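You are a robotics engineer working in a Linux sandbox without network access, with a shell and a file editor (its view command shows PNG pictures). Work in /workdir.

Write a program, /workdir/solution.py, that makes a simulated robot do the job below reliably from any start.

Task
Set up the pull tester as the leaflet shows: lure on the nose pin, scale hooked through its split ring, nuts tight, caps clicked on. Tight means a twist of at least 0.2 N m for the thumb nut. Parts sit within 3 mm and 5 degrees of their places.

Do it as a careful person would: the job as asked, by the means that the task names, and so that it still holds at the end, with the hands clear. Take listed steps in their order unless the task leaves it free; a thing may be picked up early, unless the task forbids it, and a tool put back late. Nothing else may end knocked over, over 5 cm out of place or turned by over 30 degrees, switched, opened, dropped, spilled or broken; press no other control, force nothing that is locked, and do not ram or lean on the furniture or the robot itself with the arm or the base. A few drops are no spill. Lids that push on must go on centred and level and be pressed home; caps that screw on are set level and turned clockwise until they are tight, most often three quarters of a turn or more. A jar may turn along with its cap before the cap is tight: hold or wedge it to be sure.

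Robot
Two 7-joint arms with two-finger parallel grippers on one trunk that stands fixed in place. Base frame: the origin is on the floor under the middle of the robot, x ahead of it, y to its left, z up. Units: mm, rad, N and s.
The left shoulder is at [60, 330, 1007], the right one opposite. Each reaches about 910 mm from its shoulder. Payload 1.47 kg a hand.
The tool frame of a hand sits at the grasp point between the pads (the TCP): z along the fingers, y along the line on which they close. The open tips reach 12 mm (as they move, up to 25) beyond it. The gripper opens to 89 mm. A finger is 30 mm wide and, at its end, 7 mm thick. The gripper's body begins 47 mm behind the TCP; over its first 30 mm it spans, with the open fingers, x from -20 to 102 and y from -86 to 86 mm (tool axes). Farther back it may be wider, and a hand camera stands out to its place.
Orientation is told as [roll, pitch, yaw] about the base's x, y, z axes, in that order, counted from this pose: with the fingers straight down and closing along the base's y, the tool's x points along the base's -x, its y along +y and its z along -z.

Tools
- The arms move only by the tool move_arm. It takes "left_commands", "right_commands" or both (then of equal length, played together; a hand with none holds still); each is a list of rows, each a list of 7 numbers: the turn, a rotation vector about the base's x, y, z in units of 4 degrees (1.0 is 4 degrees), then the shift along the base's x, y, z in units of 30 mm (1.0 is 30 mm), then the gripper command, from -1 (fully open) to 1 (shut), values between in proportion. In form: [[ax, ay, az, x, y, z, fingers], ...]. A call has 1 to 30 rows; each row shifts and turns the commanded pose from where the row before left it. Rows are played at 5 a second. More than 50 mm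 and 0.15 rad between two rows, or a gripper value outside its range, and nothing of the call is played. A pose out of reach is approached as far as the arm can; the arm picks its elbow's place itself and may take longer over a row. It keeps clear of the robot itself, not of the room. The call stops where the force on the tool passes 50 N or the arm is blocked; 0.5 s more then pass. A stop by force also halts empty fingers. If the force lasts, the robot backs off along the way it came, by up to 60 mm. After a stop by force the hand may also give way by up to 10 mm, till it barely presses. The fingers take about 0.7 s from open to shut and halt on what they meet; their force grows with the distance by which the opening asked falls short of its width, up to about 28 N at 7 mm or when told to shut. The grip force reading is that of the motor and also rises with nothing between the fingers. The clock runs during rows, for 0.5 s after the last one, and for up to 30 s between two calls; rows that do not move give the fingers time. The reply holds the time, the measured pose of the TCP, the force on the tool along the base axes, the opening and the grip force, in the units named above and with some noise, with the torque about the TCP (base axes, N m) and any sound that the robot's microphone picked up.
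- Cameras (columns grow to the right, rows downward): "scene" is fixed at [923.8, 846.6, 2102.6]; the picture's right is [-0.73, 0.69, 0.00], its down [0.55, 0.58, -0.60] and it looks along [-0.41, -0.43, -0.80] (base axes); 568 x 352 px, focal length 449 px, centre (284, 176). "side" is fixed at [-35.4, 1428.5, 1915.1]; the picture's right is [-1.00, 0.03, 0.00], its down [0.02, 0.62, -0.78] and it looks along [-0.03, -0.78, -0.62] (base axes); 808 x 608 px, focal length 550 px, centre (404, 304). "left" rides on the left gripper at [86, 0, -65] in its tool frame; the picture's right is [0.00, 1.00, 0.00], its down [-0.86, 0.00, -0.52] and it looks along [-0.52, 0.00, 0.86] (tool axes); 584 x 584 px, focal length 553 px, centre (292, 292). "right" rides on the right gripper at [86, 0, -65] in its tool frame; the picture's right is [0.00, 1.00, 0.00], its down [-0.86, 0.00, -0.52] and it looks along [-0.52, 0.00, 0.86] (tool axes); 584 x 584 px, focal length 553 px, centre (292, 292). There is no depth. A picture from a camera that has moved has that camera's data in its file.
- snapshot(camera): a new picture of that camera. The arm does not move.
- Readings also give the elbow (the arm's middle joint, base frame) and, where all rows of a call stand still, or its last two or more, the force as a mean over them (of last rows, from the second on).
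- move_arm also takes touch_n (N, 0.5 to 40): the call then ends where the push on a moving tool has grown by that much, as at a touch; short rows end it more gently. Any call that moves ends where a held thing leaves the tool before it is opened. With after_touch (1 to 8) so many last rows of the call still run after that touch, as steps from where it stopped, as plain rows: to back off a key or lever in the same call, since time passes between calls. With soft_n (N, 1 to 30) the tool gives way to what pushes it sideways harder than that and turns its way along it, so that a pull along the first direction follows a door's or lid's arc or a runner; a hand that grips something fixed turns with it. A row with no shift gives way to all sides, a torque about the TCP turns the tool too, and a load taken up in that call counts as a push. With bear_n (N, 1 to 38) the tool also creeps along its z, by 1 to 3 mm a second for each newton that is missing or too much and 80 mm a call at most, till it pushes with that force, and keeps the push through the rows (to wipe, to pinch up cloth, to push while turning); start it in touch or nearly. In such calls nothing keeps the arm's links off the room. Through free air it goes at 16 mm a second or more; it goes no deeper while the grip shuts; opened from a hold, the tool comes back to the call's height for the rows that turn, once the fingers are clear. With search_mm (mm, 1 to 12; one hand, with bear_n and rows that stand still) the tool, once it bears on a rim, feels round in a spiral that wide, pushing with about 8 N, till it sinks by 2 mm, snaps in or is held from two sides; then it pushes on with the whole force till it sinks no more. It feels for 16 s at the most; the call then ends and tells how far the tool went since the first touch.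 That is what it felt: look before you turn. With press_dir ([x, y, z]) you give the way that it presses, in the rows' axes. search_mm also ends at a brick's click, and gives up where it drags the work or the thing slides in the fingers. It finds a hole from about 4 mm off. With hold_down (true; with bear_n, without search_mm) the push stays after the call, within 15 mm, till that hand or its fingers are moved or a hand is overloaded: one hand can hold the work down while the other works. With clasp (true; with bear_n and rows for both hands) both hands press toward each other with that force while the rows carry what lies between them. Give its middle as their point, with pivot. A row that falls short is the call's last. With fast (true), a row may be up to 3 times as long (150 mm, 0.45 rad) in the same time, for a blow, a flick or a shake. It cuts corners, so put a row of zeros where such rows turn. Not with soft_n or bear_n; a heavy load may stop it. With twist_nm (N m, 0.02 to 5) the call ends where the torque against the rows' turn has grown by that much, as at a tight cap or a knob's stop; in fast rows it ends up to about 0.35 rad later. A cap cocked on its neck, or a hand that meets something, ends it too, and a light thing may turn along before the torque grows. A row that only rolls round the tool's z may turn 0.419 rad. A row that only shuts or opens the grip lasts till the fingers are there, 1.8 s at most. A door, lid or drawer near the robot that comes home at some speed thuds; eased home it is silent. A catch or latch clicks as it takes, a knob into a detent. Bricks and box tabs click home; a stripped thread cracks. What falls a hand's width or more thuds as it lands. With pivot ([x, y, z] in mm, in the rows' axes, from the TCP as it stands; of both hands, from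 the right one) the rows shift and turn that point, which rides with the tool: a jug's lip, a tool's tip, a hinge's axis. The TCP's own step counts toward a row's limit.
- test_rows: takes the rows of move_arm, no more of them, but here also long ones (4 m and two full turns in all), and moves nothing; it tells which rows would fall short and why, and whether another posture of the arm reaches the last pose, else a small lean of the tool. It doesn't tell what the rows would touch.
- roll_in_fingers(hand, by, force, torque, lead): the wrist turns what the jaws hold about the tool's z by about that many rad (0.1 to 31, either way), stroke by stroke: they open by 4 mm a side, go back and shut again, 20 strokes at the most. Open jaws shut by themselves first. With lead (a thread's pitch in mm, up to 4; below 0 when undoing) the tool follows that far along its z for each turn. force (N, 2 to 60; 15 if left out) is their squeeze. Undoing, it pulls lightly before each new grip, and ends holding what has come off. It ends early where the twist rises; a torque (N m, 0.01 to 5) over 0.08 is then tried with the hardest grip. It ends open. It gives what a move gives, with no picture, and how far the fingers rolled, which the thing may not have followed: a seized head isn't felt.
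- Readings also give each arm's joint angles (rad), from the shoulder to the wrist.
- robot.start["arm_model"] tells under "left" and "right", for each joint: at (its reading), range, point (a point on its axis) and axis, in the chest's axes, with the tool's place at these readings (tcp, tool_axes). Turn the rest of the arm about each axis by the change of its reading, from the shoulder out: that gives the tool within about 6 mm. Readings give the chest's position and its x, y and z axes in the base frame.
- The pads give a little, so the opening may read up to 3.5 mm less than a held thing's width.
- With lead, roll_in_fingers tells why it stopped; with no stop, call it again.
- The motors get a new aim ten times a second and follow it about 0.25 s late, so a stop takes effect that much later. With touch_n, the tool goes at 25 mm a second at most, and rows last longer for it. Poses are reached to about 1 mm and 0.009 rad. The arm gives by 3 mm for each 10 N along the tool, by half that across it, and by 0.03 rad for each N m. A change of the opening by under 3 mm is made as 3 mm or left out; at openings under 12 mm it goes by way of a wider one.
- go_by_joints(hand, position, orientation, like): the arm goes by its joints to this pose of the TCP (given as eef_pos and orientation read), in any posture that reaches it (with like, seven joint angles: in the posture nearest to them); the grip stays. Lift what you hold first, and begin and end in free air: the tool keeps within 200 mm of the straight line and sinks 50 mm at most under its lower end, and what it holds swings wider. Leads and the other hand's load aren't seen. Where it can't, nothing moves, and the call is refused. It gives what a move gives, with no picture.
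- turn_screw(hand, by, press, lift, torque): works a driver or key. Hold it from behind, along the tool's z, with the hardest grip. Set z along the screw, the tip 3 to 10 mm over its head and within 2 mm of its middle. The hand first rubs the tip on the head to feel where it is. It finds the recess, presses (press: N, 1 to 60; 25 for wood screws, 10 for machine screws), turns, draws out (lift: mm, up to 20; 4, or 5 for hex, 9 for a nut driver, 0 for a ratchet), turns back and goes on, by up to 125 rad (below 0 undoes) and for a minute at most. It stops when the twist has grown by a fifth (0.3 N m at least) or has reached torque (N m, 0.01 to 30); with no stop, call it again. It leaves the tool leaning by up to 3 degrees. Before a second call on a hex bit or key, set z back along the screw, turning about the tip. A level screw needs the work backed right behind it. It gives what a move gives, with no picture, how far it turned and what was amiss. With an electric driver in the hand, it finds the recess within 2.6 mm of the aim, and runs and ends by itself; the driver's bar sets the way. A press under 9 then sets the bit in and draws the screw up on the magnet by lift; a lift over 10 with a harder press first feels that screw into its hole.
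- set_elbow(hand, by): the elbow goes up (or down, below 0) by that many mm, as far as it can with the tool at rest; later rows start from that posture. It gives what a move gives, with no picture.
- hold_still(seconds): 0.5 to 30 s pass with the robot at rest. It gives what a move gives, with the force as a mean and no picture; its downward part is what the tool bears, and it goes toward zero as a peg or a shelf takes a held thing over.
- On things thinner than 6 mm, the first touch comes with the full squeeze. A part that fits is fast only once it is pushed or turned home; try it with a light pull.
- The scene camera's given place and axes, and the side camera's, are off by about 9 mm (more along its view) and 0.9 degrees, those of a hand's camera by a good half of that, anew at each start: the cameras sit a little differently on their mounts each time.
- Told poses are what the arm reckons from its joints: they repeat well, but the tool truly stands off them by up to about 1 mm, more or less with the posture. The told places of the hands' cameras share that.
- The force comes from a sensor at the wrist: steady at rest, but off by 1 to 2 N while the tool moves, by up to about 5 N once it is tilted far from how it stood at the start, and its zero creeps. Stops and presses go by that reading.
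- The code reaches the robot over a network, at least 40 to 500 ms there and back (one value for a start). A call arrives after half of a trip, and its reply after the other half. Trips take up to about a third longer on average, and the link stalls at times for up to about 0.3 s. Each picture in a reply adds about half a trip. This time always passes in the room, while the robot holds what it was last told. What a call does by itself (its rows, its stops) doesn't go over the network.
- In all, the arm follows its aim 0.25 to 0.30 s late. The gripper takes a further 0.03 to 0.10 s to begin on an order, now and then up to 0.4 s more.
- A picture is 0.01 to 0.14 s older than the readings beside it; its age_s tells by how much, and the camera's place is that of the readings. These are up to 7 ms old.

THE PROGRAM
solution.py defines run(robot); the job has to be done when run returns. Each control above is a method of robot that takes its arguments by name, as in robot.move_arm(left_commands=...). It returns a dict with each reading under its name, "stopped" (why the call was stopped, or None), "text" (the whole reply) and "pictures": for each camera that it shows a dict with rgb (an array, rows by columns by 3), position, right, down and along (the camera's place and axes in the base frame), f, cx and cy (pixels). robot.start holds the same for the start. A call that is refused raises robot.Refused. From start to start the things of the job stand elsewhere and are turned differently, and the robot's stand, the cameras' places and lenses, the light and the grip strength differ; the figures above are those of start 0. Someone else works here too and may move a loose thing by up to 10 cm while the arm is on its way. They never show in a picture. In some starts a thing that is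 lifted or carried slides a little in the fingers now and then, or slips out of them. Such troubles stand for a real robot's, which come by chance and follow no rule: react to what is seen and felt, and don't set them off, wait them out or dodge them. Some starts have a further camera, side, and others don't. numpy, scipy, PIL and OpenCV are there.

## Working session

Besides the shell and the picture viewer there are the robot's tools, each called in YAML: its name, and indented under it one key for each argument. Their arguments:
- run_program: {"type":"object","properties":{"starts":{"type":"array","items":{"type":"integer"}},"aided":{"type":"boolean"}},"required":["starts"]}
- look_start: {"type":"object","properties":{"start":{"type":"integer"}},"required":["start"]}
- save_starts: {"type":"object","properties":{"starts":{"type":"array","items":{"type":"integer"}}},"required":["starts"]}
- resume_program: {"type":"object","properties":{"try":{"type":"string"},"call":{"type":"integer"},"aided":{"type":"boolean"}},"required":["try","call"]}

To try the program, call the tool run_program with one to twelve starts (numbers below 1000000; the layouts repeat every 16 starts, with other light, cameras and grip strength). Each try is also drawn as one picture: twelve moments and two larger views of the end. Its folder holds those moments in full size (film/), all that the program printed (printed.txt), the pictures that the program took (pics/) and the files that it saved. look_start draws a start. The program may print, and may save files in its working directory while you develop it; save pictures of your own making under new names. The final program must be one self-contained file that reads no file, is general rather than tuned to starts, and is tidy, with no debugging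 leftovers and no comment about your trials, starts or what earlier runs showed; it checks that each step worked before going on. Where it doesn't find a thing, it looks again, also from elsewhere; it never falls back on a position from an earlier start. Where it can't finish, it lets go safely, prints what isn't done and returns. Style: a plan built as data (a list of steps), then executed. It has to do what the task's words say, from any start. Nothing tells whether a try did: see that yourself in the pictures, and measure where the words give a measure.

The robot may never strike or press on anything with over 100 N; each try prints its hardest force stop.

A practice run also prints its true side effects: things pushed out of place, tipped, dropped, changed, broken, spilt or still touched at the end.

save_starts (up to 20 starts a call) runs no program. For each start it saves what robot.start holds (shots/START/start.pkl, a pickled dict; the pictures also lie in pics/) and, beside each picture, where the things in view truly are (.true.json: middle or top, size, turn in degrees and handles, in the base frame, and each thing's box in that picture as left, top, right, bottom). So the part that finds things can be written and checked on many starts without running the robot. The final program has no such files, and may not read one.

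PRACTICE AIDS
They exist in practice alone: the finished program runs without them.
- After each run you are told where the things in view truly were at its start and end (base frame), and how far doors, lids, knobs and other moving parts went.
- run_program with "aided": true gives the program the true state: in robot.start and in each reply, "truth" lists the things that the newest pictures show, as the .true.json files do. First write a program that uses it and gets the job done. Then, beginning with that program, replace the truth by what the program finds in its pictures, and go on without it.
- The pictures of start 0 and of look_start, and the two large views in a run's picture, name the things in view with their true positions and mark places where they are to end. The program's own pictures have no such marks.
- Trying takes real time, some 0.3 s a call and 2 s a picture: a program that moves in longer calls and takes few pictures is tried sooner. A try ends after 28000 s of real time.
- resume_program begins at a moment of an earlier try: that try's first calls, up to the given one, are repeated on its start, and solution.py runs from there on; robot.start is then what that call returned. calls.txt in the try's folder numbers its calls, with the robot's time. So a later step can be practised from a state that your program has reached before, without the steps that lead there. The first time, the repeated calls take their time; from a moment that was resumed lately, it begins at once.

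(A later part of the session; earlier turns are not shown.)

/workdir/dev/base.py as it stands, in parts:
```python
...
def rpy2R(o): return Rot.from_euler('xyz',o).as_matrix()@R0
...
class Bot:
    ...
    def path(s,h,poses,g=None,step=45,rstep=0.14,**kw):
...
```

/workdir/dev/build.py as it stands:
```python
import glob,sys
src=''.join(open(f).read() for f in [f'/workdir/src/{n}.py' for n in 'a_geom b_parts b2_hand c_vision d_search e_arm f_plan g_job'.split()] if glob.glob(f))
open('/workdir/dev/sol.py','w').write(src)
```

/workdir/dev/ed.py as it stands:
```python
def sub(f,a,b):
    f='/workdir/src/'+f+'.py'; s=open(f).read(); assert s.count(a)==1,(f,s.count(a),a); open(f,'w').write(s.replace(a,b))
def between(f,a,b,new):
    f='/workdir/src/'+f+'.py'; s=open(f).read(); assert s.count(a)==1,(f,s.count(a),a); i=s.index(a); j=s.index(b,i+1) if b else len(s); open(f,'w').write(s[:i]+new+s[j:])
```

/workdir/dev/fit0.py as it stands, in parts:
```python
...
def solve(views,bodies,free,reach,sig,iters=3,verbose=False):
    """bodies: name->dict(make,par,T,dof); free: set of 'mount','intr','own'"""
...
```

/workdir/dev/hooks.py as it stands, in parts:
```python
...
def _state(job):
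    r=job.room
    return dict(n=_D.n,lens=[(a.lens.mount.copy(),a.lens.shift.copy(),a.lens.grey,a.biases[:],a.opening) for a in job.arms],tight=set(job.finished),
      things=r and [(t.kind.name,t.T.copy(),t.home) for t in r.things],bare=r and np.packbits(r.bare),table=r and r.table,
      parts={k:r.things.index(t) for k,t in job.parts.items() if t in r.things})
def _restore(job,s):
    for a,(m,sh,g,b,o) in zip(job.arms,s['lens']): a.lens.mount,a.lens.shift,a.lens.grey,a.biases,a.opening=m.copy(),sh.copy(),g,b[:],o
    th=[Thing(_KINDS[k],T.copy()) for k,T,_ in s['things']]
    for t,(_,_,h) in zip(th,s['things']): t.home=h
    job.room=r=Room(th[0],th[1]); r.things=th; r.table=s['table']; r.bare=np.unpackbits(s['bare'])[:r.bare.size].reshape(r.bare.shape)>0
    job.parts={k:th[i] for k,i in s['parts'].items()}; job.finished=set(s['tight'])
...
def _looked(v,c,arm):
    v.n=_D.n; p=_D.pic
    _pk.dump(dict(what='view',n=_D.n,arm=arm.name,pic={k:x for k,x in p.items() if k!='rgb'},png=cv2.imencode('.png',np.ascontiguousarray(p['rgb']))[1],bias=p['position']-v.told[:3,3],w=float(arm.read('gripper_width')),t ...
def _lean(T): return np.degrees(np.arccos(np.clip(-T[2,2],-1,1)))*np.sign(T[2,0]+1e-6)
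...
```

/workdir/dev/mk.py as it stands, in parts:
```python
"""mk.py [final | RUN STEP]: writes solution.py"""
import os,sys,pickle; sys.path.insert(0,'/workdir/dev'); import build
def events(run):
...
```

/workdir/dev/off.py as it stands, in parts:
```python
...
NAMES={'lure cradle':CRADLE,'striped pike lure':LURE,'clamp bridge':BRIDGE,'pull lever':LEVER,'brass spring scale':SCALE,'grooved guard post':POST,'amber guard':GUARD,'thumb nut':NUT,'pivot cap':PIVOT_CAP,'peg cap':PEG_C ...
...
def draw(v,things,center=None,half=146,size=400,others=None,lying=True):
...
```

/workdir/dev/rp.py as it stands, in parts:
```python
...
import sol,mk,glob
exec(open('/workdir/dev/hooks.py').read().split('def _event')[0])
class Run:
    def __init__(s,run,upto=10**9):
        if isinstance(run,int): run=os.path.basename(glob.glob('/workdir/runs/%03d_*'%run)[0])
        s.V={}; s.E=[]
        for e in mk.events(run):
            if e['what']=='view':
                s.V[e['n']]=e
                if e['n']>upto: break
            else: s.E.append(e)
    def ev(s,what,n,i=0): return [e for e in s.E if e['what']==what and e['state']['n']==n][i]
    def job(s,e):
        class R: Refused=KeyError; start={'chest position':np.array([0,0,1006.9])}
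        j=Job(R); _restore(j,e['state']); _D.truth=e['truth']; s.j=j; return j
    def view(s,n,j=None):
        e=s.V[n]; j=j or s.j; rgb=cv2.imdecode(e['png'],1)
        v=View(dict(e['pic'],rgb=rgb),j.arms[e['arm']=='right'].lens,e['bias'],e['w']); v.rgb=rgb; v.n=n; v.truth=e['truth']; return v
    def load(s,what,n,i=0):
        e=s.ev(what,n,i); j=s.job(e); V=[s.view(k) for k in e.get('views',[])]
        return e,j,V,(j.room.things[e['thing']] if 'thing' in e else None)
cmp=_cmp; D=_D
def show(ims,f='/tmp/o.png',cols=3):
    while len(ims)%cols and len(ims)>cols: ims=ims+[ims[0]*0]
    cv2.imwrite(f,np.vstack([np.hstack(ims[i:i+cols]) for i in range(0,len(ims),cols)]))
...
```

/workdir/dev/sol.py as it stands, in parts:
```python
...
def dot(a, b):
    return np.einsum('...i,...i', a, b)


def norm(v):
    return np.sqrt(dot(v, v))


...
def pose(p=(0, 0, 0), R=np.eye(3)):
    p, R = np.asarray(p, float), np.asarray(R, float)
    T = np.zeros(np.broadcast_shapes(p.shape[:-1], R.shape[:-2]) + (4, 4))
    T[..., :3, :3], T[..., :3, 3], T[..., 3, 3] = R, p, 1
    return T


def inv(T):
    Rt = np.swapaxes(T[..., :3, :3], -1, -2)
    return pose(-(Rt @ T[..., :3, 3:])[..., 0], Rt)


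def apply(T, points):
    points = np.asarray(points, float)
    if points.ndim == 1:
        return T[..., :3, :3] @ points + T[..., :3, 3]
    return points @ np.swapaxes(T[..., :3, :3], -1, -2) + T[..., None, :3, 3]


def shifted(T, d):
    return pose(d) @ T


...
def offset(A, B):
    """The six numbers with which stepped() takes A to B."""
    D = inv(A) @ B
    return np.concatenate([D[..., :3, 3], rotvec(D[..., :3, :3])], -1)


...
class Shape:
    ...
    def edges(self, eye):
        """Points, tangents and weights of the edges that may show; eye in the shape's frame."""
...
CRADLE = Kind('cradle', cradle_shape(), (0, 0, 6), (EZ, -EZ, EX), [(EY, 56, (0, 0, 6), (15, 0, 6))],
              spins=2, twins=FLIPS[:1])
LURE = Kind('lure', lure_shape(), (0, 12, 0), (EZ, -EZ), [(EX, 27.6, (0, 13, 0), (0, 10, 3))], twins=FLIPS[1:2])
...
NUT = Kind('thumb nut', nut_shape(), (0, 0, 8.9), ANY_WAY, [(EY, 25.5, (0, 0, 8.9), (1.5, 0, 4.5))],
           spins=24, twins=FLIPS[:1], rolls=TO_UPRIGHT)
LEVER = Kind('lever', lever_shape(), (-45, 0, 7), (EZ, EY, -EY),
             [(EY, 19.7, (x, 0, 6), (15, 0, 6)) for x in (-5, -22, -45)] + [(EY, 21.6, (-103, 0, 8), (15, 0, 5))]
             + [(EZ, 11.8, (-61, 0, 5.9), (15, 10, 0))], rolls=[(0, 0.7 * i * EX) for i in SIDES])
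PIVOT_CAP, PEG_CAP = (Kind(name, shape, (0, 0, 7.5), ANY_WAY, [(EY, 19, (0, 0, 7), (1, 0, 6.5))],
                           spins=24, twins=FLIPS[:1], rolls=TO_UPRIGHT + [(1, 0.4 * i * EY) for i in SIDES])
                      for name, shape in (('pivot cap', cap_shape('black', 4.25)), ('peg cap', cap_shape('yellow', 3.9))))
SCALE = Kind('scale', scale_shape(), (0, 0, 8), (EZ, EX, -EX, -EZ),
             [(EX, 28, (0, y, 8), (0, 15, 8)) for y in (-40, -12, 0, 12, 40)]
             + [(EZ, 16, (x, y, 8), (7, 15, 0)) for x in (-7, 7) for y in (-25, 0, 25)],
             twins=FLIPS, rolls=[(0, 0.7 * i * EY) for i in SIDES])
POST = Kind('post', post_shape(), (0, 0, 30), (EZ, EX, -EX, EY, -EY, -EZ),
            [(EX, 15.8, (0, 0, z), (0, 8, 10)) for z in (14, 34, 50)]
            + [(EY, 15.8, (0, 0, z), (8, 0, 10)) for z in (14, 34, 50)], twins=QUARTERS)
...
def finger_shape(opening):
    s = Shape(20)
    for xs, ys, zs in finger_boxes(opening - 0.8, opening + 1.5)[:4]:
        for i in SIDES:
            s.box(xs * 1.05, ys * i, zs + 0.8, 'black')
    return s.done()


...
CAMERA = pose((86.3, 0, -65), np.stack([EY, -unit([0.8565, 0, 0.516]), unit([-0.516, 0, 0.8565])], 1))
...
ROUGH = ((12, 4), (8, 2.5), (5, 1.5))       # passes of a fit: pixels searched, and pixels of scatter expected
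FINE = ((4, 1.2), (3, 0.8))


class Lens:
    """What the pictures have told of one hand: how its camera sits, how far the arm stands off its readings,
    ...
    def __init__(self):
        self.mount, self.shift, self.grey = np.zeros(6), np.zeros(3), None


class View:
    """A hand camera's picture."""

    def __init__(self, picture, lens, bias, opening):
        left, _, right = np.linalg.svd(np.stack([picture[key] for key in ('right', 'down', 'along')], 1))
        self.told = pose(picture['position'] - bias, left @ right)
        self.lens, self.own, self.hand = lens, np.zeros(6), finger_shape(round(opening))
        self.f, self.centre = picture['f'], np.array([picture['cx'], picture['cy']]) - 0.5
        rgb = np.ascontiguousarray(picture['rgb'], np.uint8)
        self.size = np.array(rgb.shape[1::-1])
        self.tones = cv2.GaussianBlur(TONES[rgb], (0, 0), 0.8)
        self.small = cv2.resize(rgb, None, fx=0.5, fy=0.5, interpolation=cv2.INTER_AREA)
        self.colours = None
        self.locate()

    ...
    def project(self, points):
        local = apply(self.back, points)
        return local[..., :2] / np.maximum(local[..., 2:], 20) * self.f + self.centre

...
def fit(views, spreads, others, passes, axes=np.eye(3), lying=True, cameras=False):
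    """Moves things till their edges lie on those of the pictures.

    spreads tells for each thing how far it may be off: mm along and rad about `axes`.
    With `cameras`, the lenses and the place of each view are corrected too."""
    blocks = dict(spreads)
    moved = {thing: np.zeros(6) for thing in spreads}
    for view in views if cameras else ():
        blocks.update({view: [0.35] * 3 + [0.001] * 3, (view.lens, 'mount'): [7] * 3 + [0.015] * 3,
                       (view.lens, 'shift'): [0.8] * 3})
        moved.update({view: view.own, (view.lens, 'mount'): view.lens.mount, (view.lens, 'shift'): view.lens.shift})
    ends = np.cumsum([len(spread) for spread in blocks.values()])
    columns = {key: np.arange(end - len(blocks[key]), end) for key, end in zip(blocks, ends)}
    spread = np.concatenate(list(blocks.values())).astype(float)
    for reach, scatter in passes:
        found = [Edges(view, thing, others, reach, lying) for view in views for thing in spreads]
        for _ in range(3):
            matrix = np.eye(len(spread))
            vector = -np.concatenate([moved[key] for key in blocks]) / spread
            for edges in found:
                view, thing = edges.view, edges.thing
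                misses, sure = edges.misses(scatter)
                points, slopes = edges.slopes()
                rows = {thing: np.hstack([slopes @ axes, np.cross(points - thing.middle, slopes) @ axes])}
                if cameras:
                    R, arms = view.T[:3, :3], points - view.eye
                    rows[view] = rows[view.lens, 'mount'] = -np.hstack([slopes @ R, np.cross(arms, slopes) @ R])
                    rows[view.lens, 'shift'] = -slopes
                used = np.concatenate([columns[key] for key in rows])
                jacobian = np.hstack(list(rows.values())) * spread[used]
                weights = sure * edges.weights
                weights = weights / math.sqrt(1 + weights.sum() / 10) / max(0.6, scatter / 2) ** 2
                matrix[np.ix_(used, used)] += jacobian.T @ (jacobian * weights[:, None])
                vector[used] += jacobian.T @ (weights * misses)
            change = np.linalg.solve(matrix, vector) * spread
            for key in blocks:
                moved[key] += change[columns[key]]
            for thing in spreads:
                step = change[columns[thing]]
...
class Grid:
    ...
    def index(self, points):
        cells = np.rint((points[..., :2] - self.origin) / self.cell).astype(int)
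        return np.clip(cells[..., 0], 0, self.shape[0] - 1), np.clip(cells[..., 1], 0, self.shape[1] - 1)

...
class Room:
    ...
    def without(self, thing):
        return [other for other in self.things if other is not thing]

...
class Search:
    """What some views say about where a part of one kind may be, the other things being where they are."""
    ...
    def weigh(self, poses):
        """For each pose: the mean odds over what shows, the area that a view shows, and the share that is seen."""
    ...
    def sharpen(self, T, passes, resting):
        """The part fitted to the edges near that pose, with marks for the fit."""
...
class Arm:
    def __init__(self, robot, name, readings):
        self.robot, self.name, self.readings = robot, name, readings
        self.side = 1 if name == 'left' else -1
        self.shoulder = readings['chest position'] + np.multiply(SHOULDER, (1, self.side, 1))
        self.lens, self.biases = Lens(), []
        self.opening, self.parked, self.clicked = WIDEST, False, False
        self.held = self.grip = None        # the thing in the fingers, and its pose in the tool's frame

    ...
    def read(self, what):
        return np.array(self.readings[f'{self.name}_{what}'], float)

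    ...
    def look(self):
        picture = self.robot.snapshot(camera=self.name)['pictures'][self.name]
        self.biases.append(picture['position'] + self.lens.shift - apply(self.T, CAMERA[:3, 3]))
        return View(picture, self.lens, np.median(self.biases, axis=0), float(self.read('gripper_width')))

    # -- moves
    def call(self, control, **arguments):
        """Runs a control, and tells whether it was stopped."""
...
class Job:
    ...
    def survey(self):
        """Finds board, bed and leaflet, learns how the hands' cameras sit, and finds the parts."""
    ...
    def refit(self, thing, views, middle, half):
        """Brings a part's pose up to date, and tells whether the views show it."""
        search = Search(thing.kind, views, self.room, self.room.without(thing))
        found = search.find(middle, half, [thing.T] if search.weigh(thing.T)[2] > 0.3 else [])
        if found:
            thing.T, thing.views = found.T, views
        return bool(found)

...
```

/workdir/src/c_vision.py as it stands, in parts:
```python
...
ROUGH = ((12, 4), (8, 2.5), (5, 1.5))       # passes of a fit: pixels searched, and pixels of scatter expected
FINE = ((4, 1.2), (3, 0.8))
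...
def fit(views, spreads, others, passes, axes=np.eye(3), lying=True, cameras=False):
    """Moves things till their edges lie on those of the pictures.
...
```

```bash
cd /workdir; cat > /tmp/optics.py <<'EOF'
import sol
src=open('/workdir/dev/sol.py').read()
EOF
python3 - <<'EOF'
import sys; sys.path.insert(0,'/workdir/dev')
from ed import *
import shutil; shutil.copytree('/workdir/src','/workdir/data/src_013',dirs_exist_ok=True)
sub('c_vision',"self.mount, self.shift, self.grey = np.zeros(6), np.zeros(3), None","self.mount, self.shift, self.optics, self.grey = np.zeros(6), np.zeros(3), np.zeros(2), None")
sub('c_vision',"        return local[..., :2] / np.maximum(local[..., 2:], 20) * self.f + self.centre",
"""        flat = local[..., :2] / np.maximum(local[..., 2:], 20)
        zoom, bulge = self.lens.optics
        return flat * (1 + zoom + bulge * np.minimum(dot(flat, flat), 1))[..., None] * self.f + self.centre""")
sub('c_vision',"(view.lens, 'shift'): [0.8] * 3})","(view.lens, 'shift'): [0.8] * 3, (view.lens, 'optics'): OPTICS})")
sub('c_vision',"(view.lens, 'shift'): view.lens.shift})","(view.lens, 'shift'): view.lens.shift,\n                      (view.lens, 'optics'): view.lens.optics})")
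sub('c_vision',"""                    rows[view.lens, 'shift'] = -slopes
""","""                    rows[view.lens, 'shift'] = -slopes
                    out = edges.pixels - view.centre
                    rows[view.lens, 'optics'] = dot(out, edges.normals)[:, None] * (dot(out, out)[:, None] / view.f ** 2) ** (0, 1)
""")
sub('c_vision',"FINE = ((4, 1.2), (3, 0.8))\n","FINE = ((4, 1.2), (3, 0.8))\nOPTICS = [0.01, 0.03]\n")
EOF
./dev/x 560 <<'EOF'
import t9
for s in (14,0,5,8,11,12):
    r=Run('013_start%d'%s,62); print(s,{e['arm']:(e['pic']['f'],e['pic']['cx']) for e in r.V.values()})
    j,v,c=t9.survey(r); print('   ',[ (a.lens.optics*100).round(2) for a in j.arms],[t['centre'] for t in D.truth if 'bed' in t['name']])
EOF
```

```text
14 {'left': (553.2, 292.0), 'right': (553.2, 292.0)}
  bed [704.57  43.02 766.71] -0.08 [0.71 0.68 0.69 0.69 0.67 0.74 0.7  0.69] [array([ -4. ,  -5.1, -16.4,   9.8,  -0.1,  -4.1,  -0.5,   0.2,  -1.5]), array([-2.2,  1.3, -1.3, -1. , -1.9, -9.6,  0.5, -0.2,  1.5])] 14.8s
    [array([ 0.04, -0.47]), array([-0.48,  0.26])] [[705.0, 43.0, 782.0]]
0 {'left': (553.2, 292.0), 'right': (553.2, 292.0)}
  bed [754.48  -6.78 764.64] -0.03 [0.67 0.69 0.66 0.65 0.63 0.69 0.67 0.67] [array([-1.3, -1.2, -4.5, -2.2, -0.3, 11.2,  0.3,  0.2,  0.8]), array([-1.7,  4.6,  3.6, -7.4, -6.9, -3.4, -0.3, -0.2, -0.8])] 14.4s
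    [array([-0.28,  0.34]), array([-0.43,  0.09])] [[755.0, -7.0, 782.0]]
5 {'left': (553.2, 292.0), 'right': (553.2, 292.0)}
  bed [704.33  93.53 763.91] 0.03 [0.7  0.7  0.65 0.69 0.59 0.67 0.66 0.61] [array([-6.2,  3. , 10.3, -3.5, -2.2, -3.6, -0.5,  0.3,  0.3]), array([ 2. , -6.4, -4. , -0. ,  5.8,  7.1,  0.5, -0.4, -0.3])] 16.3s
    [array([-0.04, -0.2 ]), array([-0.36, -0.16])] [[705.0, 93.0, 782.0]]
8 {'left': (553.2, 292.0), 'right': (553.2, 292.0)}
  bed [703.95  43.31 764.52] -0.02 [0.7  0.72 0.69 0.69 0.57 0.63 0.67 0.6 ] [array([ -2. ,   7.2,  -6.1,  -8.2, -10.8,   4.1,   0.3,   0.2,   0.4]), array([-4.9, -0.8, -2.1, 10.1, -4.9,  5.2, -0.3, -0.2, -0.4])] 14.0s
    [array([-0.  , -0.59]), array([-0.45,  0.21])] [[705.0, 43.0, 782.0]]
11 {'left': (553.2, 292.0), 'right': (553.2, 292.0)}
  bed [704.96  42.97 764.55] -0.03 [0.73 0.71 0.7  0.7  0.66 0.75 0.71 0.67] [array([ 0.4, -4. ,  3.8,  2.1, -0.1,  4.9,  0.1, -0.2,  0.4]), array([ 0.7,  0.9, -7. , -2.4, -3.7,  4.6, -0.1,  0.2, -0.4])] 9.7s
    [array([-0.2 , -0.13]), array([-0.43,  0.06])] [[705.0, 43.0, 782.0]]
12 {'left': (553.2, 292.0), 'right': (553.2, 292.0)}
  bed [755.09 142.45 764.51] -0.07 [0.72 0.71 0.69 0.69 0.74 0.73 0.7  0.7 ] [array([ 0.1, -1.4,  0.7,  2.3, -0. ,  1.8,  0.3, -0.1,  0.2]), array([ 0. , -3. , -2.3, -2.3,  3.5,  2.2, -0.3,  0.1, -0.2])] 9.6s
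    [array([-0.28,  0.42]), array([-0.39, -0.18])] [[755.0, 143.0, 782.0]]
```

```bash
cd /workdir; cp data/src_013/c_vision.py src/c_vision.py; ./dev/x 560 <<'EOF'
for s in (14,0,5):
    r=Run('013_start%d'%s); e=r.E[-1]
    for k,(m,sh,g,b,o) in zip('LR',e['state']['lens']): b=np.array(b); print(s,k,len(b),np.median(b,0),b.std(0),b[:12,2])
r=Run('013_start14')
for e in r.E:
    if e['what']=='refit':
        j=r.job(e); t=j.room.things[e['thing']]; V=[r.view(n) for n in e['views']]
        tr=[x for v in V for x in v.truth if NAMES.get(x['name']) is t.kind]
        if t.kind in (CRADLE,NUT,LEVER,SCALE,PEG_CAP,PIVOT_CAP,LURE) and tr:
            D.truth=tr; fit(V,{t:[3,3,3,.01,.01,.1]},j.room.things,ROUGH+FINE); print(e['state']['n'],[r.V[n]['arm'][0] for n in e['views']],cmp(t))
EOF
```

```text
14 L 68 [-0.45 -0.05 -4.67] [1.72 2.33 1.3 ] [-5.59 -5.24 -5.37 -5.21 -4.65 -4.76 -4.11 -4.5  -4.91 -4.8  -4.55 -4.46]
14 R 54 [-1.21  0.33 -0.53] [0.19 0.19 0.15] [-0.5  -0.4  -0.53 -0.41 -0.49 -0.37 -0.45 -0.35 -0.63 -0.33 -0.33 -0.96]
0 L 56 [-0.13  0.21 -0.04] [0.18 0.23 0.35] [-0.19  0.18  0.45 -0.43  0.13 -0.16 -0.12  0.38 -0.12 -0.07  0.31  0.09]
0 R 47 [-0.36  0.96 -0.49] [0.14 0.2  0.21] [-0.39 -0.22 -0.35 -0.71 -0.7  -0.46 -0.62 -0.26 -0.45 -0.49 -0.57 -0.56]
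5 L 64 [-0.23  0.09  0.03] [0.17 0.25 0.2 ] [ 0.09 -0.06  0.06  0.04 -0.09  0.17  0.01 -0.23  0.69  0.08  0.2   0.66]
5 R 43 [-0.78  0.66 -0.43] [0.21 0.2  0.2 ] [-0.54 -0.51 -0.23 -0.39 -0.29 -0.5  -0.44 -0.53 -0.39  0.01 -0.6  -0.47]
61 ['l', 'l'] cradle at [704.5 326.1 761.3] tilt 0.3 /0 err [-0.5  1.1  3.3] dyaw -0 BAD
102 ['l', 'l'] cradle at [706.8 150.  774.7] tilt 0.1 /0 err [1.8 0.  2.7] dyaw -0 BAD
102 ['l', 'l'] thumb nut at [617.5  91.8 759.5] tilt 0.1 /0 err [1.5 0.8 2.5] dyaw 0 BAD
109 ['l', 'l'] lure at [507.5 322.9 754.9] tilt 9.5 /17 err [ 0.5 -0.1  2.9] dyaw 0 BAD
109 ['l', 'l'] thumb nut at [571.1 413.2 750.1] tilt 0.4 /0 err [ 1.1 -0.8  3.1] dyaw 0 BAD
127 ['l', 'l'] lure at [506.6 323.1 754. ] tilt 15.7 /0 err [-4.4  1.1  5. ] dyaw 23 BAD
133 ['l', 'l'] lure at [512.  322.4 751. ] tilt 0.6 /0 err [1.  0.4 2. ] dyaw 0 BAD
139 ['l', 'l'] lever at [ 519.2 -288.8  772.7] tilt 8.5 /8 err [ 1.2 -0.8  2.7] dyaw -0 BAD
166 ['r', 'r'] lever at [678.2 -86.7 786.6] tilt 0.5 /0 err [0.2 0.3 1.6] dyaw -0
173 ['r', 'r'] pivot cap at [ 475.  -125.2  752.9] tilt 99.2 /90 err [-2.   0.8  3.9] dyaw 0 BAD
198 ['l', 'l'] pivot cap at [559.7  -2.7 759.2] tilt 25.9 /0 err [2.7 2.3 1.2] dyaw 0 BAD
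225 ['r', 'r'] pivot cap at [735.  -86.8 787.2] tilt 0.6 /0 err [-0.   0.2  1.2] dyaw 0
225 ['r', 'r'] peg cap at [ 794.9 -162.   748.9] tilt 179.4 /180 err [-0.1  0.   0.9] dyaw 0
239 ['r', 'r'] pivot cap at [734.5 -87.1 786.6] tilt 0.4 /0 err [-0.5 -0.1  1.6] dyaw 0
245 ['r', 'r'] scale at [ 677.6 -330.   757.6] tilt 9.0 /9 err [-0.4  0.   2.6] dyaw -1 BAD
270 ['r', 'r'] scale at [705.9  -4.5 789.5] tilt 0.3 /0 err [-0.1 -0.5  1.5] dyaw 0
276 ['r', 'r'] peg cap at [ 794.2 -161.8  749.1] tilt 179.9 /180 err [-0.8  0.2  1.1] dyaw 0
300 ['r', 'r'] peg cap at [569.9 -11.1 759.4] tilt 113.2 /88 err [ 2.9 -9.1  0.4] dyaw 0 BAD
324 ['l', 'l'] peg cap at [559.5  -0.  761.4] tilt 89.0 /88 err [ 1.5 -0.   2.4] dyaw 0 BAD
341 ['r', 'r'] peg cap at [557.9  -0.5 761.5] tilt 88.8 /88 err [-0.1 -0.5  2.5] dyaw 0 BAD
367 ['r', 'r'] peg cap at [704.3 -86.9 807.3] tilt 1.0 /0 err [-0.7  0.1  1.3] dyaw 0
381 ['r', 'r'] peg cap at [704.4 -86.6 806.2] tilt 0.5 /0 err [-0.6 -0.6  2.2] dyaw 0 BAD
```

```bash
cd /workdir; ./dev/x 560 <<'EOF'
for s in (14,0,5,8,11,12):
    r=Run('013_start%d'%s); e=r.E[-1]
    for k,(m,sh,g,b,o) in zip(('left','right'),e['state']['lens']):
        b=np.array(b); P=[r.V[n]['pic'] for n in sorted(r.V) if r.V[n]['arm']==k][:len(b)]
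        R=np.array([np.stack([p[x] for x in('right','down','along')],1)@CAMERA[:3,:3].T for p in P])
        A=np.concatenate([R,np.tile(np.eye(3),(len(R),1,1))],2).reshape(-1,6); x=np.linalg.lstsq(A,b.ravel(),rcond=None)[0]
        n=8; x8=np.linalg.solve(A[:3*n].T@A[:3*n]+np.diag([.001]*3+[.02]*3),A[:3*n].T@b.ravel()[:3*n])
        print(s,k,x,(A@x-b.ravel()).std().round(2),x8)
import glob
for f in sorted(glob.glob('/workdir/shots/*/start.pkl'),key=lambda f:int(f.split('/')[-2])):
    st=pickle.load(open(f,'rb')); o=[]
    for h in('left','right'):
        T=pose(st[h+'_eef_pos'],rpy2R(st[h+'_orientation'])); p=st['pictures'][h]
        C=pose(p['position'],np.stack([p[x] for x in('right','down','along')],1)); d=offset(CAMERA,inv(T)@C); o+=[d[:3].round(1),(d[3:]*1e3).round(),p['f']]
    print(f.split('/')[-2],*o)
EOF
```

```text
14 left [-2.71  0.04  4.96 -0.34 -0.03  0.32] 0.16 [-2.83  0.08  5.04 -0.33  0.03  0.4 ]
14 right [-0.02 -0.    0.27 -1.25  0.29 -0.31] 0.16 [ 0.02 -0.03  0.04 -1.2   0.32 -0.41]
0 left [ 0.05 -0.04  0.43 -0.25  0.18  0.34] 0.26 [-0.07 -0.07  0.47 -0.3   0.24  0.47]
0 right [ 0.07  0.    0.28 -0.44  0.96 -0.27] 0.17 [-0.   -0.05  0.48 -0.48  0.99 -0.04]
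5 left [ 0.02 -0.01  0.32 -0.31  0.05  0.33] 0.2 [-0.04  0.04  0.27 -0.26  0.11  0.25]
5 right [-0.01 -0.    0.27 -0.86  0.64 -0.18] 0.2 [-0.19 -0.15  1.32 -1.28  0.55  0.81]
8 left [ 1.62 -0.01  1.24 -0.24 -0.34  0.33] 0.19 [ 1.58 -0.09  0.96 -0.13 -0.4   0.12]
8 right [-0.02 -0.04  0.34 -1.2  -0.88 -0.26] 0.19 [-0.    0.03  0.08 -1.14 -0.89 -0.43]
11 left [-0.02 -0.02  0.47  0.46 -0.04  0.56] 0.19 [ 0.01  0.01  0.15  0.56 -0.12  0.24]
11 right [-0.16  0.14  0.39  1.77 -0.44 -0.32] 0.12 [-0.16  0.14  0.42  1.76 -0.44 -0.3 ]
12 left [-0.01 -0.01  0.25  0.09  0.3   0.24] 0.16 [ 0.1  -0.12 -0.01  0.1   0.29 -0.02]
12 right [-0.04  0.03  0.23  0.42  1.24 -0.27] 0.15 [-0.03  0.11  0.37  0.31  1.29 -0.17]
0 [ 0.3  0.1 -0.1] [-0.  0.  0.] 553.2 [ 1.4 -0.7  0.3] [-0.  0.  1.] 553.2
1 [ 0.2 -0.1 -0.3] [-2.  0.  0.] 553.2 [ 1.1 -1.4  0.1] [-2. -1.  1.] 553.2
2 [ 0.2 -0.3 -0.5] [-0. -0. -1.] 553.2 [ 0.2 -1.8 -0.1] [-1.  1. -2.] 553.2
3 [0.3 0.2 0.3] [-2.  1.  1.] 553.2 [-0.1  0.4  1.1] [-3.  1. -0.] 553.2
4 [-0.   0.1 -0.1] [ 0. -0. -2.] 553.2 [0.8 0.1 1. ] [-0. -1. -1.] 553.2
5 [ 0.3 -0.  -0.1] [-0. -1. -1.] 553.2 [ 0.7 -1.  -0.3] [-0. -0. -0.] 553.2
6 [ 0.2 -0.2 -0.1] [-1.  2.  0.] 553.2 [ 0.9 -1.2  0.1] [-1.  1.  1.] 553.2
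7 [-0.2 -0.5 -0.2] [-3.  1.  1.] 553.2 [ 0.  -1.7 -0.1] [-3.  1.  0.] 553.2
8 [-0.3 -1.9 -0.2] [ 0. -1.  0.] 553.2 [-0.8 -1.5  0. ] [-2.  0.  2.] 553.2
9 [0.2 0.3 0.1] [-0. -0.  0.] 553.2 [0.3 0.8 1.3] [-1.  1. -1.] 553.2
10 [ 0.2  0.3 -0.1] [-1.  0. -1.] 553.2 [1.1 0.4 0.8] [-1. -0. -0.] 553.2
11 [ 0.   0.3 -0. ] [-1.  0. -2.] 553.2 [-0.5  1.2  1.3] [-2.  0. -1.] 553.2
12 [0.3 0.2 0.1] [-1. -1.  0.] 553.2 [0.9 0.  0.5] [-2. -0. -1.] 553.2
13 [ 0.3 -0.   0. ] [-1.  0.  0.] 553.2 [ 1.5 -0.7  0.4] [-1.  0.  0.] 553.2
14 [ 0.3 -0.4  5. ] [-2. -1.  2.] 553.2 [ 0.  -1.3 -0.2] [-0.  0.  1.] 553.2
15 [-0.3  0.1 -0.4] [-2.  1.  1.] 553.2 [-1.5 -0.7  0.3] [-2.  1.  0.] 553.2
```

```bash
cd /workdir; grep -n "snapshot" runs/013_start0/calls.txt | head -2 | cut -c1-400; python3 - <<'EOF'
import pickle,glob
for f in glob.glob('/workdir/runs/00[5-9]*/*.pkl')[:1]:
    L=pickle.load(open(f,'rb')); print(f,L[0].keys(),list(L[0]['read'].keys()))
EOF
grep -n "snapshot" dev/base.py dev/p2.py | head; ./dev/x <<'EOF'
r=Run('013_start8')
ims=[]
for n in (419,425,510,571):
    e,j,V,t=r.load('refit',n)
    tr=[x for x in V[0].truth if 'post' in x['name']]; x=min(tr,key=lambda x:norm(t.middle-x['centre'])); print(n,x,t.middle)
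    S=Search(POST,V,j.room,j.room.without(t)); print(S.weigh(t.T)); b=S.sharpen(t.T,ROUGH+FINE,False); print(b.middle,b.odds,b.borne)
    for v in V: ims.append(draw(v,[],x['centre'],110,330))
show(ims,cols=4)
EOF
```

```text
5:5 10.2 s snapshot
8:8 15.1 s snapshot
/workdir/runs/009_start3/log.pkl dict_keys(['cam', 'pic', 'tag', 'truth', 'read']) ['stopped', 'time', 'left_eef_pos', 'left_orientation', 'left_contact_force', 'left_mean force', 'left_ft_torque', 'left_gripper_width', 'left_finger_force', 'left_joint angles', 'left_elbow', 'right_eef_pos', 'right_orientation', 'right_contact_force', 'right_mean force', 'right_ft_torque', 'right_gripper_width', 'right_finger_force', 'right_joint angles', 'right_elbow', "left joints allow a turn about the tool's z of", 'chest position', 'chest axes', 'truth']
dev/base.py:78:        r=s.r.snapshot(camera=c); pic=dict(r['pictures'][c])
419 {'name': 'grooved guard post', 'centre': [590.0, 76.0, 758.0], 'size': [16.0, 16.0, 60.0], 'yaw': 18.0, 'tilt': 90, 'foot_top_z': [750.0, 766.0]} [635.72  56.83 773.68]
(np.float64(-1.1713382329963784), np.float64(1377.000203964376), np.float64(0.962500000372529))
[635.56  55.94 772.84] -1.238833415018961 0.1045175054867646
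425 {'name': 'grooved guard post', 'centre': [590.0, 76.0, 758.0], 'size': [16.0, 16.0, 60.0], 'yaw': 18.0, 'tilt': 90, 'foot_top_z': [750.0, 766.0]} [589.06  76.31 758.49]
(np.float64(0.2539715219701966), np.float64(1046.333853225556), np.float64(0.8475000015149514))
[588.77  75.86 757.9 ] 0.2621432162177644 0.7417713124260866
510 {'name': 'grooved guard post', 'centre': [592.0, 0.0, 758.0], 'size': [16.0, 16.0, 60.0], 'yaw': 60.0, 'tilt': 90, 'foot_top_z': [750.0, 766.0]} [590.33  -0.24 759.91]
(np.float64(-0.938609744098356), np.float64(1261.8987321928093), np.float64(1.0))
[591.03   0.65 758.12] -0.8025413448491865 0.5594030498962853
571 {'name': 'grooved guard post', 'centre': [591.0, 0.0, 774.0], 'size': [16.0, 16.0, 60.0], 'yaw': -137.0, 'tilt': 90, 'foot_top_z': [766.0, 782.0]} [589.87   0.18 774.59]
(np.float64(-0.1478533985578708), np.float64(1068.6422034516108), np.float64(1.0))
[590.33   0.03 773.29] -0.05852127587026385 0.6133163343479616
```

View /tmp/o.png

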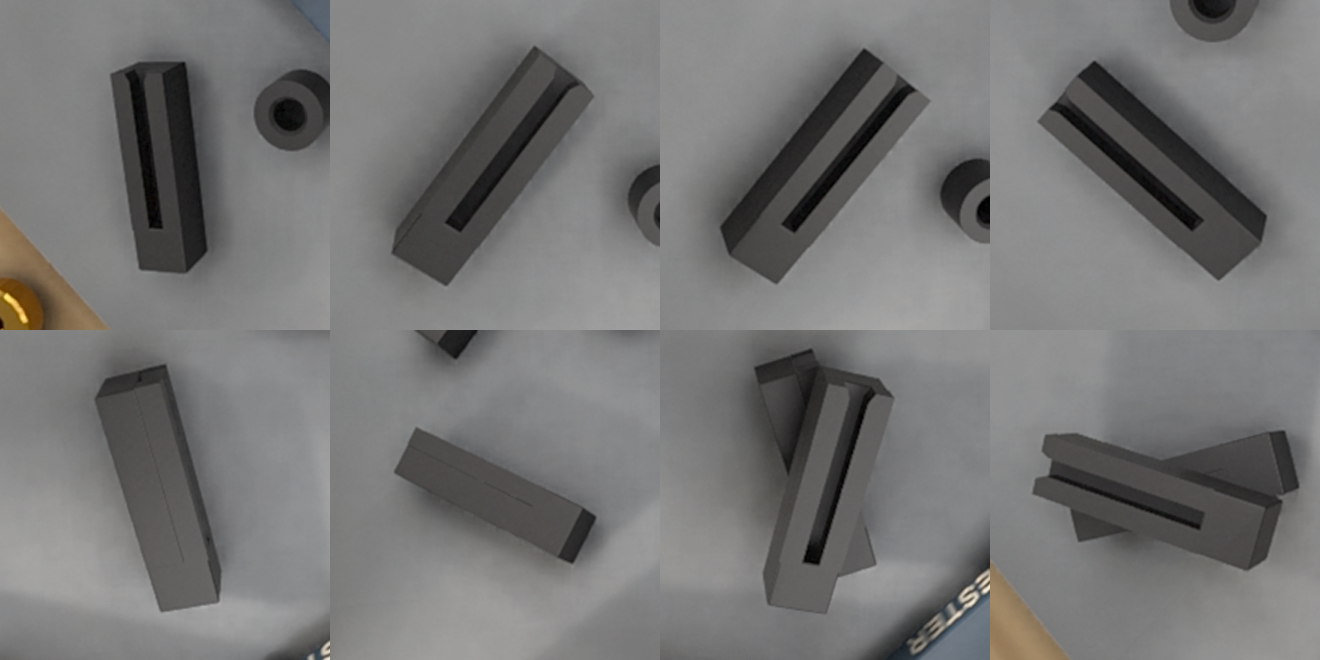

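```bash
cd /workdir; sed -n 76,84p dev/base.py; python3 - <<'EOF'
import sys; sys.path.insert(0,'/workdir/dev')
from ed import *
sub('c_vision',"""    def __init__(self, picture, lens, bias, opening):
        left, _, right = np.linalg.svd(np.stack([picture[key] for key in ('right', 'down', 'along')], 1))
        self.told = pose(picture['position'] - bias, left @ right)
""","""    def __init__(self, picture, lens, tcp, opening):
        left, _, right = np.linalg.svd(np.stack([picture[key] for key in ('right', 'down', 'along')], 1))
        self.told = pose(tcp, left @ right @ CAMERA[:3, :3].T) @ CAMERA
""")
sub('e_arm',"""        picture = self.robot.snapshot(camera=self.name)['pictures'][self.name]
        self.biases.append(picture['position'] + self.lens.shift - apply(self.T, CAMERA[:3, 3]))
        return View(picture, self.lens, np.median(self.biases, axis=0), float(self.read('gripper_width')))
""","""        self.call(self.robot.snapshot, camera=self.name)
        return View(self.readings['pictures'][self.name], self.lens, self.read('eef_pos'), self.read('gripper_width'))
""")
sub('e_arm',"self.lens, self.biases = Lens(), []","self.lens = Lens()")
sub('c_vision',"finger_shape(round(opening))","finger_shape(round(float(opening)))")
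s=open('dev/hooks.py').read()
s=s.replace("a.lens.grey,a.biases[:],a.opening)","a.lens.grey,None,a.opening)").replace("a.lens.grey,a.biases,a.opening=m.copy(),sh.copy(),g,b[:],o","a.lens.grey,a.opening=m.copy(),sh.copy(),g,o")
s=s.replace("bias=p['position']-v.told[:3,3],","tcp=arm.read('eef_pos'),")
open('dev/hooks.py','w').write(s)
s=open('dev/rp.py').read()
s=s.replace("""            else: s.E.append(e)
""","""            else: s.E.append(e)
        if 'tcp' not in next(iter(s.V.values())):
            for k,l in zip(('left','right'),s.E[-1]['state']['lens']):
                b=np.array(l[3]); W=[s.V[n] for n in sorted(s.V) if s.V[n]['arm']==k]
                R=np.array([np.stack([w['pic'][x] for x in('right','down','along')],1)@CAMERA[:3,:3].T for w in W])
                A=np.concatenate([R,np.tile(np.eye(3),(len(R),1,1))],2); x=np.linalg.lstsq(A[:len(b)].reshape(-1,6),b.ravel(),rcond=None)[0]
                for w,r,a in zip(W,R,A): w['tcp']=w['pic']['position']-r@CAMERA[:3,3]-a@x
""").replace("e['bias'],e['w'])","e['tcp'],e['w'])")
open('dev/rp.py','w').write(s)
EOF
rm -f /tmp/cal_*; ./dev/x 560 <<'EOF'
import t9
for s in (14,8,0,5,11,12):
    r=Run('013_start%d'%s); print(s)
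    j,v,c=t9.survey(r); pickle.dump(([a.lens for a in j.arms],j.room.table),open('/tmp/cal_013_start%d.pkl'%s,'wb'))
EOF
```

```text
        s.last=s.r.move_arm(**{h+'_commands':[[0]*6+[s.g[h]]]}); return s.last
    def snap(s,c,tag=''):
        r=s.r.snapshot(camera=c); pic=dict(r['pictures'][c])
        rec=dict(cam=c,pic=pic,tag=tag,truth=r.get('truth'),read={k:v for k,v in s.last.items() if k not in('pictures','text')})
        if not s.log: print(r.keys(),r['text'])
        s.log.append(rec); return rec
    def save(s): pickle.dump(s.log,open('log.pkl','wb'))
    def view(s,h,target,dist,yaw,tilt,taz,tag='',zmin=850):
        R=toolR(yaw,tilt,taz)
14
  bed [704.69  43.32 764.16] -0.04 [0.71 0.68 0.69 0.7  0.67 0.74 0.7  0.69] [array([ -4.1,  -4.8, -12.1,  10.2,   0.3,  -4.7,  -0.5,  -0. ,   0. ]), array([ -2.2,   1. ,  -1.5,  -1. ,  -2.1, -10.2,   0.5,   0. ,  -0. ])] 10.9s
8
  bed [704.87  43.29 764.26] -0.03 [0.7  0.72 0.69 0.69 0.57 0.63 0.67 0.6 ] [array([ -2. ,   5.2,  -6.3,  -8.4, -10.6,   4.4,  -0.5,   0.2,   0.2]), array([-4.9, -1. , -2.8, 10.1, -5.2,  5.4,  0.5, -0.2, -0.2])] 10.6s
0
  bed [754.59  -6.65 764.35] -0.03 [0.67 0.69 0.66 0.65 0.63 0.69 0.67 0.67] [array([-1.2, -1.4, -4.8, -2.2, -0.3, 11.1,  0.3,  0.2,  0.8]), array([-1.7,  4.4,  2.8, -7.1, -7.1, -3.6, -0.3, -0.2, -0.8])] 10.9s
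5
  bed [704.45  93.57 763.55] 0.01 [0.7  0.7  0.65 0.69 0.59 0.67 0.66 0.61] [array([-6.2,  2.9, 10.5, -3.5, -2.2, -3.2, -0.5,  0.3,  0.2]), array([ 2.1, -6.6, -4.7, -0.5,  5.3,  7.3,  0.5, -0.3, -0.2])] 10.7s
11
  bed [705.04  42.9  764.01] -0.01 [0.73 0.72 0.69 0.7  0.66 0.75 0.71 0.67] [array([ 0.3, -4.4,  3.7,  1.9,  0.2,  4.7,  0.1, -0.2,  0.5]), array([ 0.8,  0.8, -7.7, -2.5, -3.9,  4.3, -0.1,  0.2, -0.4])] 7.5s
12
  bed [755.09 142.49 764.38] -0.07 [0.72 0.71 0.68 0.69 0.74 0.73 0.7  0.7 ] [array([ 0.2, -1.5,  0.4,  2.4, -0. ,  1.9,  0.2, -0.2,  0.3]), array([ 0.1, -2.9, -3.3, -1.8,  2.8,  2.2, -0.2,  0.2, -0.3])] 7.6s
```

```bash
cd /workdir; grep -h "dict_keys" runs/00*/printed.txt | head -1 | cut -c1-700; cat > dev/refit_set.py <<'EOF'
from rp import *
import multiprocessing as mp
def load(r,run,e):
    j=r.job(e); f='/tmp/cal_%s.pkl'%run
    if os.path.exists(f) and run.startswith('013'):
        lens,table=pickle.load(open(f,'rb'))
        for a,l in zip(j.arms,lens): a.lens=l
        dz=table-j.room.table
        for t in j.room.things: t.T[2,3]+=dz
        j.room.table=table
    V=[r.view(n) for n in e['views']]
    D.truth=list({(t['name'],tuple(t['centre'])):t for v in V for t in v.truth}.values())
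    return j,V
def one(run,kinds=None,verbose=False):
    r=Run(run); out=[]; last=None
    for e in r.E:
        if e['what']!='refit': continue
        first=e['state']['n']!=last; last=e['state']['n']
        if kinds and e['state']['things'][e['thing']][0] not in kinds: continue
        j,V=load(r,run,e); t=j.room.things[e['thing']]; m,h=e['args']
        there=[x for x in D.truth if NAMES.get(x['name']) is t.kind and np.abs(x['centre']-m)[:2].max()<h[0]]
        ok=j.refit(t,V,m,h); s=cmp(t) if ok else 'LOST '+t.kind.name+' '+str(m.round())
        bad=('BAD' in s) or (not ok and there)
        out.append((run,last,first,t.kind.name,bool(bad),s))
    return out
def main(runs,kinds=None,all=False):
    with mp.Pool(2) as p: R=sum(p.starmap(one,[(r,kinds) for r in runs],1),[])
    for run,n,first,k,bad,s in R:
        if bad or all: print(run[:3],run[9:],n,'*' if first else ' ',s)
    print(len(R),'cases',sum(x[4] for x in R if x[2]),'bad of the first',sum(x[4] for x in R if not x[2]),'bad of the others')
R13=['013_start%d'%i for i in (8,14,5,12,0,11)]
EOF
./dev/x 570 <<'EOF'
from refit_set import *
main(R13)
EOF
```

```text
dict_keys(['stopped', 'text', 'taken', 'truth', 'pictures']) taken
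013 8 140   post at [575.   40.5 780.1] tilt 0.0 /0 err [0.  0.5 0.1] dyaw -91 BAD
013 8 273   guard at [ 568.7 -109.8  772.6] tilt 2.2 /0 err [-1.3 -4.8 -8.4] dyaw -0 BAD
013 8 294 * LOST pivot cap [620. -45. 872.]
013 8 366   LOST pivot cap [622.  68. 758.]
013 8 373   LOST post [574.  39. 780.]
013 8 413   post at [637.3  56.3 777.3] tilt 84.5 /90 err [ 47.3 -19.7  19.3] dyaw 0 BAD
013 8 425 * LOST post [589.  76. 758.]
013 8 428 * LOST post [589.  76. 758.]
013 8 510 * LOST post [590.  -0. 760.]
013 8 513 * LOST post [590.  -0. 760.]
013 8 571 * LOST post [590.   0. 775.]
013 8 580   LOST pivot cap [600.  83. 759.]
013 14 109 * lure at [506.3 322.9 751.9] tilt 11.6 /17 err [-0.7 -0.1 -0.1] dyaw 0 BAD
013 14 166   post at [559.4  64.1 780.1] tilt 0.0 /0 err [-15.6  24.1   0.1] dyaw 142 BAD
013 14 225   post at [599.4 -57.  779.1] tilt 22.9 /90 err [22.4 -7.  21.1] dyaw 0 BAD
013 14 507 * post at [666.8 103.3 793.9] tilt 5.6 /0 err [-2.2  1.3 -0.1] dyaw 4 BAD
013 5 254 * scale at [705.5  47.5 786.4] tilt 0.3 /0 err [-0.5  1.5 -1.6] dyaw -0 BAD
013 5 404 * peg cap at [711.  -28.4 786.6] tilt 15.4 /16 err [  9.   13.6 -35.4] dyaw 0 BAD
013 5 417 * peg cap at [704.5 -50.9 792. ] tilt 14.6 /16 err [  2.5  -8.9 -30. ] dyaw 0 BAD
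013 12 427 * peg cap at [758.   10.  811.6] tilt 111.4 /16 err [  5.   -0.  -10.4] dyaw 0 BAD
013 0 122   LOST guard [ 619. -156.  781.]
013 11 280   scale at [614.  -55.1 754.9] tilt 4.8 /3 err [-1.  -6.1 -3.1] dyaw -0 BAD
205 cases 12 bad of the first 10 bad of the others
```

```bash
cd /workdir; ./dev/x 560 <<'EOF'
for s in (14,0,5,8):
    r=Run('013_start%d'%s); e=r.E[-1]
    for k,(m,sh,g,b,o) in zip(('left','right'),e['state']['lens']):
        b=np.array(b); N=[n for n in sorted(r.V) if r.V[n]['arm']==k][:len(b)]; P=[r.V[n]['pic'] for n in N]
        R=np.array([np.stack([p[x] for x in('right','down','along')],1)@CAMERA[:3,:3].T for p in P])
        A=np.concatenate([R,np.tile(np.eye(3),(len(R),1,1))],2); x=np.linalg.lstsq(A.reshape(-1,6),b.ravel(),rcond=None)[0]
        res=b-A@x; i=np.argsort(-norm(res))[:3]; print(s,k,np.median(norm(res)).round(2),[(N[a],res[a].round(1)) for a in i], res[N.index(279)] if 279 in N else '')
EOF
```

```text
14 left 0.24 [(187, array([ 0.2, -0.4,  0.3])), (81, array([0.1, 0.4, 0.1])), (139, array([0.3, 0.3, 0.2]))] 
14 right 0.25 [(163, array([ 0.4, -0.1, -0.4])), (341, array([-0.6, -0.1, -0. ])), (289, array([ 0. ,  0.2, -0.4]))] 
0 left 0.27 [(346, array([-0.3, -0.6, -1.7])), (329, array([-0.3,  0.3, -0.8])), (309, array([-0.2, -0.6,  0.5]))] 
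0 right 0.24 [(215, array([-0. , -0. , -0.9])), (170, array([-0.2,  0.6, -0.4])), (153, array([ 0. , -0.1,  0.4]))] [-0.08 -0.04 -0.09]
5 left 0.25 [(74, array([0.6, 0.7, 0.6])), (454, array([-0.1, -0.8,  0.3])), (57, array([ 0. , -0.4,  0.7]))] 
5 right 0.31 [(380, array([ 0.5, -0.1,  0.6])), (394, array([-0.5,  0.5, -0.2])), (217, array([-0.4,  0.1, -0.4]))] [ 0.08 -0.33  0.01]
8 left 0.27 [(168, array([-0.5, -0.5, -0.5])), (124, array([ 0.1, -0.6,  0. ])), (120, array([ 0.3, -0.4, -0.3]))] 
8 right 0.26 [(386, array([ 0. ,  0. , -0.9])), (597, array([-0.3, -0. ,  0.5])), (446, array([ 0.2, -0.5, -0.1]))] 
```

```bash
cd /workdir; python3 - <<'EOF'
import sys; sys.path.insert(0,'/workdir/dev')
from ed import *
sub('c_vision',"""        self.mount, self.shift, self.grey = np.zeros(6), np.zeros(3), None
""","""        self.mount, self.shift, self.grey = np.zeros(6), np.zeros(3), None
        self.matrix, self.vector = 0.002 * np.eye(6), np.zeros(6)

    def tool(self, picture, tcp):
        \"\"\"The tool's pose for a picture. The camera's told place is steadier than the last reading of the TCP,
        but off it by two fixed amounts, one of which turns with the tool.\"\"\"
        left, _, right = np.linalg.svd(np.stack([picture[key] for key in ('right', 'down', 'along')], 1))
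        T = pose(picture['position'], left @ right) @ inv(CAMERA)
        rows = np.hstack([T[:3, :3], np.eye(3)])
        self.matrix += rows.T @ rows
        self.vector += rows.T @ (T[:3, 3] - tcp)
        return shifted(T, -rows @ np.linalg.solve(self.matrix, self.vector))
""")
sub('c_vision',"""    def __init__(self, picture, lens, tcp, opening):
        left, _, right = np.linalg.svd(np.stack([picture[key] for key in ('right', 'down', 'along')], 1))
        self.told = pose(tcp, left @ right @ CAMERA[:3, :3].T) @ CAMERA
""","""    def __init__(self, picture, lens, tool, opening):
        self.told = tool @ CAMERA
""")
sub('e_arm',"""        self.call(self.robot.snapshot, camera=self.name)
        return View(self.readings['pictures'][self.name], self.lens, self.read('eef_pos'), self.read('gripper_width'))
""","""        picture = self.robot.snapshot(camera=self.name)['pictures'][self.name]
        return View(picture, self.lens, self.lens.tool(picture, self.read('eef_pos')), self.read('gripper_width'))
""")
s=open('dev/hooks.py').read()
s=s.replace("a.lens.grey,None,a.opening)","a.lens.grey,(a.lens.matrix.copy(),a.lens.vector.copy()),a.opening)").replace("a.lens.grey,a.opening=m.copy(),sh.copy(),g,o","a.lens.grey,a.opening=m.copy(),sh.copy(),g,o; a.lens.matrix,a.lens.vector=b if type(b) is tuple else (a.lens.matrix,a.lens.vector)")
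s=s.replace("tcp=arm.read('eef_pos'),","tool=v.told@inv(CAMERA),")
open('dev/hooks.py','w').write(s)
s=open('dev/rp.py').read()
s=s.replace("if 'tcp' not in","if 'tool' not in").replace("w['tcp']=w['pic']['position']-r@CAMERA[:3,3]-a@x","u,_,vt=np.linalg.svd(r); w['tool']=pose(w['pic']['position']-r@CAMERA[:3,3]-a@x,u@vt)").replace("e['tcp']","e['tool']")
open('dev/rp.py','w').write(s)
EOF
cat dev/t6.py | head -40; ls data runs | tr '\n' ' '; du -sh runs; df -h /workdir | tail -1
```

```text
from off import *
ORDER=[CRADLE,SCALE,LEVER,BRIDGE,LURE,GUARD,POST,POST,NUT,NUT,PEG_CAP,PIVOT_CAP]
def cmp(th,tr):
    c=apply(th.T,bbc(th.kind)); t=min([t for t in tr if NAMES[t['name']] is th.kind] or [None],key=lambda t:norm(c-t['centre']) if t else 0)
    if not t: return 'no truth',True
    tilt=np.degrees(np.arccos(np.clip(th.T[2,2],-1,1))); ax=th.T[:3,1]; yaw=np.degrees(np.arctan2(-ax[1],-ax[0])); dy=(yaw-t['yaw']+180)%360-180
    if len(th.kind.spins)==2: dy=(dy+90)%180-90
    if th.kind.round or t['tilt']>60: dy=0
    d=c-t['centre']; bad=norm(d)>3 or abs(tilt-t['tilt'])>5 or abs(dy)>4
    return f"{d.round(1)} tilt {tilt:.0f}/{t['tilt']} dyaw {dy:.0f}",bad
def setup(s):
    V,lens,tr=loadsv(f'/workdir/data/sv/{s}.pkl'); SV=[v for v in V if v.tag=='survey']
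    cal,Tb,Td=pickle.load(open(f'/workdir/data/sv/{s}.cal','rb')); board=Thing(BOARD,Tb); bed=Thing(BED,Td)
    for h in lens: lens[h].mount,lens[h].shift=cal[h]
    for v in V: v.locate()
    for h in lens: lens[h].grey=board_grey([v for v in SV if v.side==h],board,bed)
    board.T[2,3]=bed.T[2,3]-14; room=Room(board,bed)
    leaf=Thing(LEAFLET,Search(LEAFLET,SV,room,[]).climb((board.T@pose((255,-10,0)))[None],18,.06,0,12)[0])
    fit(SV,{leaf:[5,5,.01,1e-4,1e-4,.03]},room.things,ROUGH); room.things.append(leaf); room.chart_table(SV)
    return V,SV,tr,room
if __name__=='__main__':
  ims=[]
  for s in sys.argv[1:]:
    t0=time.time(); V,SV,tr,room=setup(s)
    print('==',s,'leaf',cmp(room.things[2],tr)[0],'%.1f'%(time.time()-t0)); q=[]
    for k in ORDER:
        th=Search(k,SV,room,room.things).find(room.board.T[:3,3],(270,560))
        if th is None: print('  MISSING',k.name); continue
        room.things.append(th); txt,bad=cmp(th,tr); q.append('%s %.1f/%.2f'%(k.name[:3],th.odds,th.borne))
        if bad:
            print('  ',k.name,txt)
            v=min(SV,key=lambda v:norm(v.project(th.middle)-292)); ims.append(draw(v,[th],th.middle,max(30,k.shape.radius*1.1),200,room.things))
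    print('  ',' '.join(q),'%.1fs'%(time.time()-t0),flush=True)
  if ims: cv2.imwrite('/workdir/pics/m%s.png'%sys.argv[1],mont(ims[:24],8))
data: col.pkl g1.pkl g3.pkl g4.pkl g7.pkl geo5.pkl mech5.pkl mech8.pkl src_013 sv  runs: 002_start1 003_start1 004_start1 005_start5 006_start5 007_start21 007_start5 007_start7 007_start8 008_start5 009_start0 009_start1 009_start10 009_start2 009_start3 009_start4 009_start6 009_start7 009_start8 009_start9 010_start0 011_start0 011_start11 011_start13 011_start8 012_start0 013_start0 013_start11 013_start12 013_start14 013_start5 013_start8 1.7G	runs
/dev/vda        252G  3.6G   78G   5% /
```

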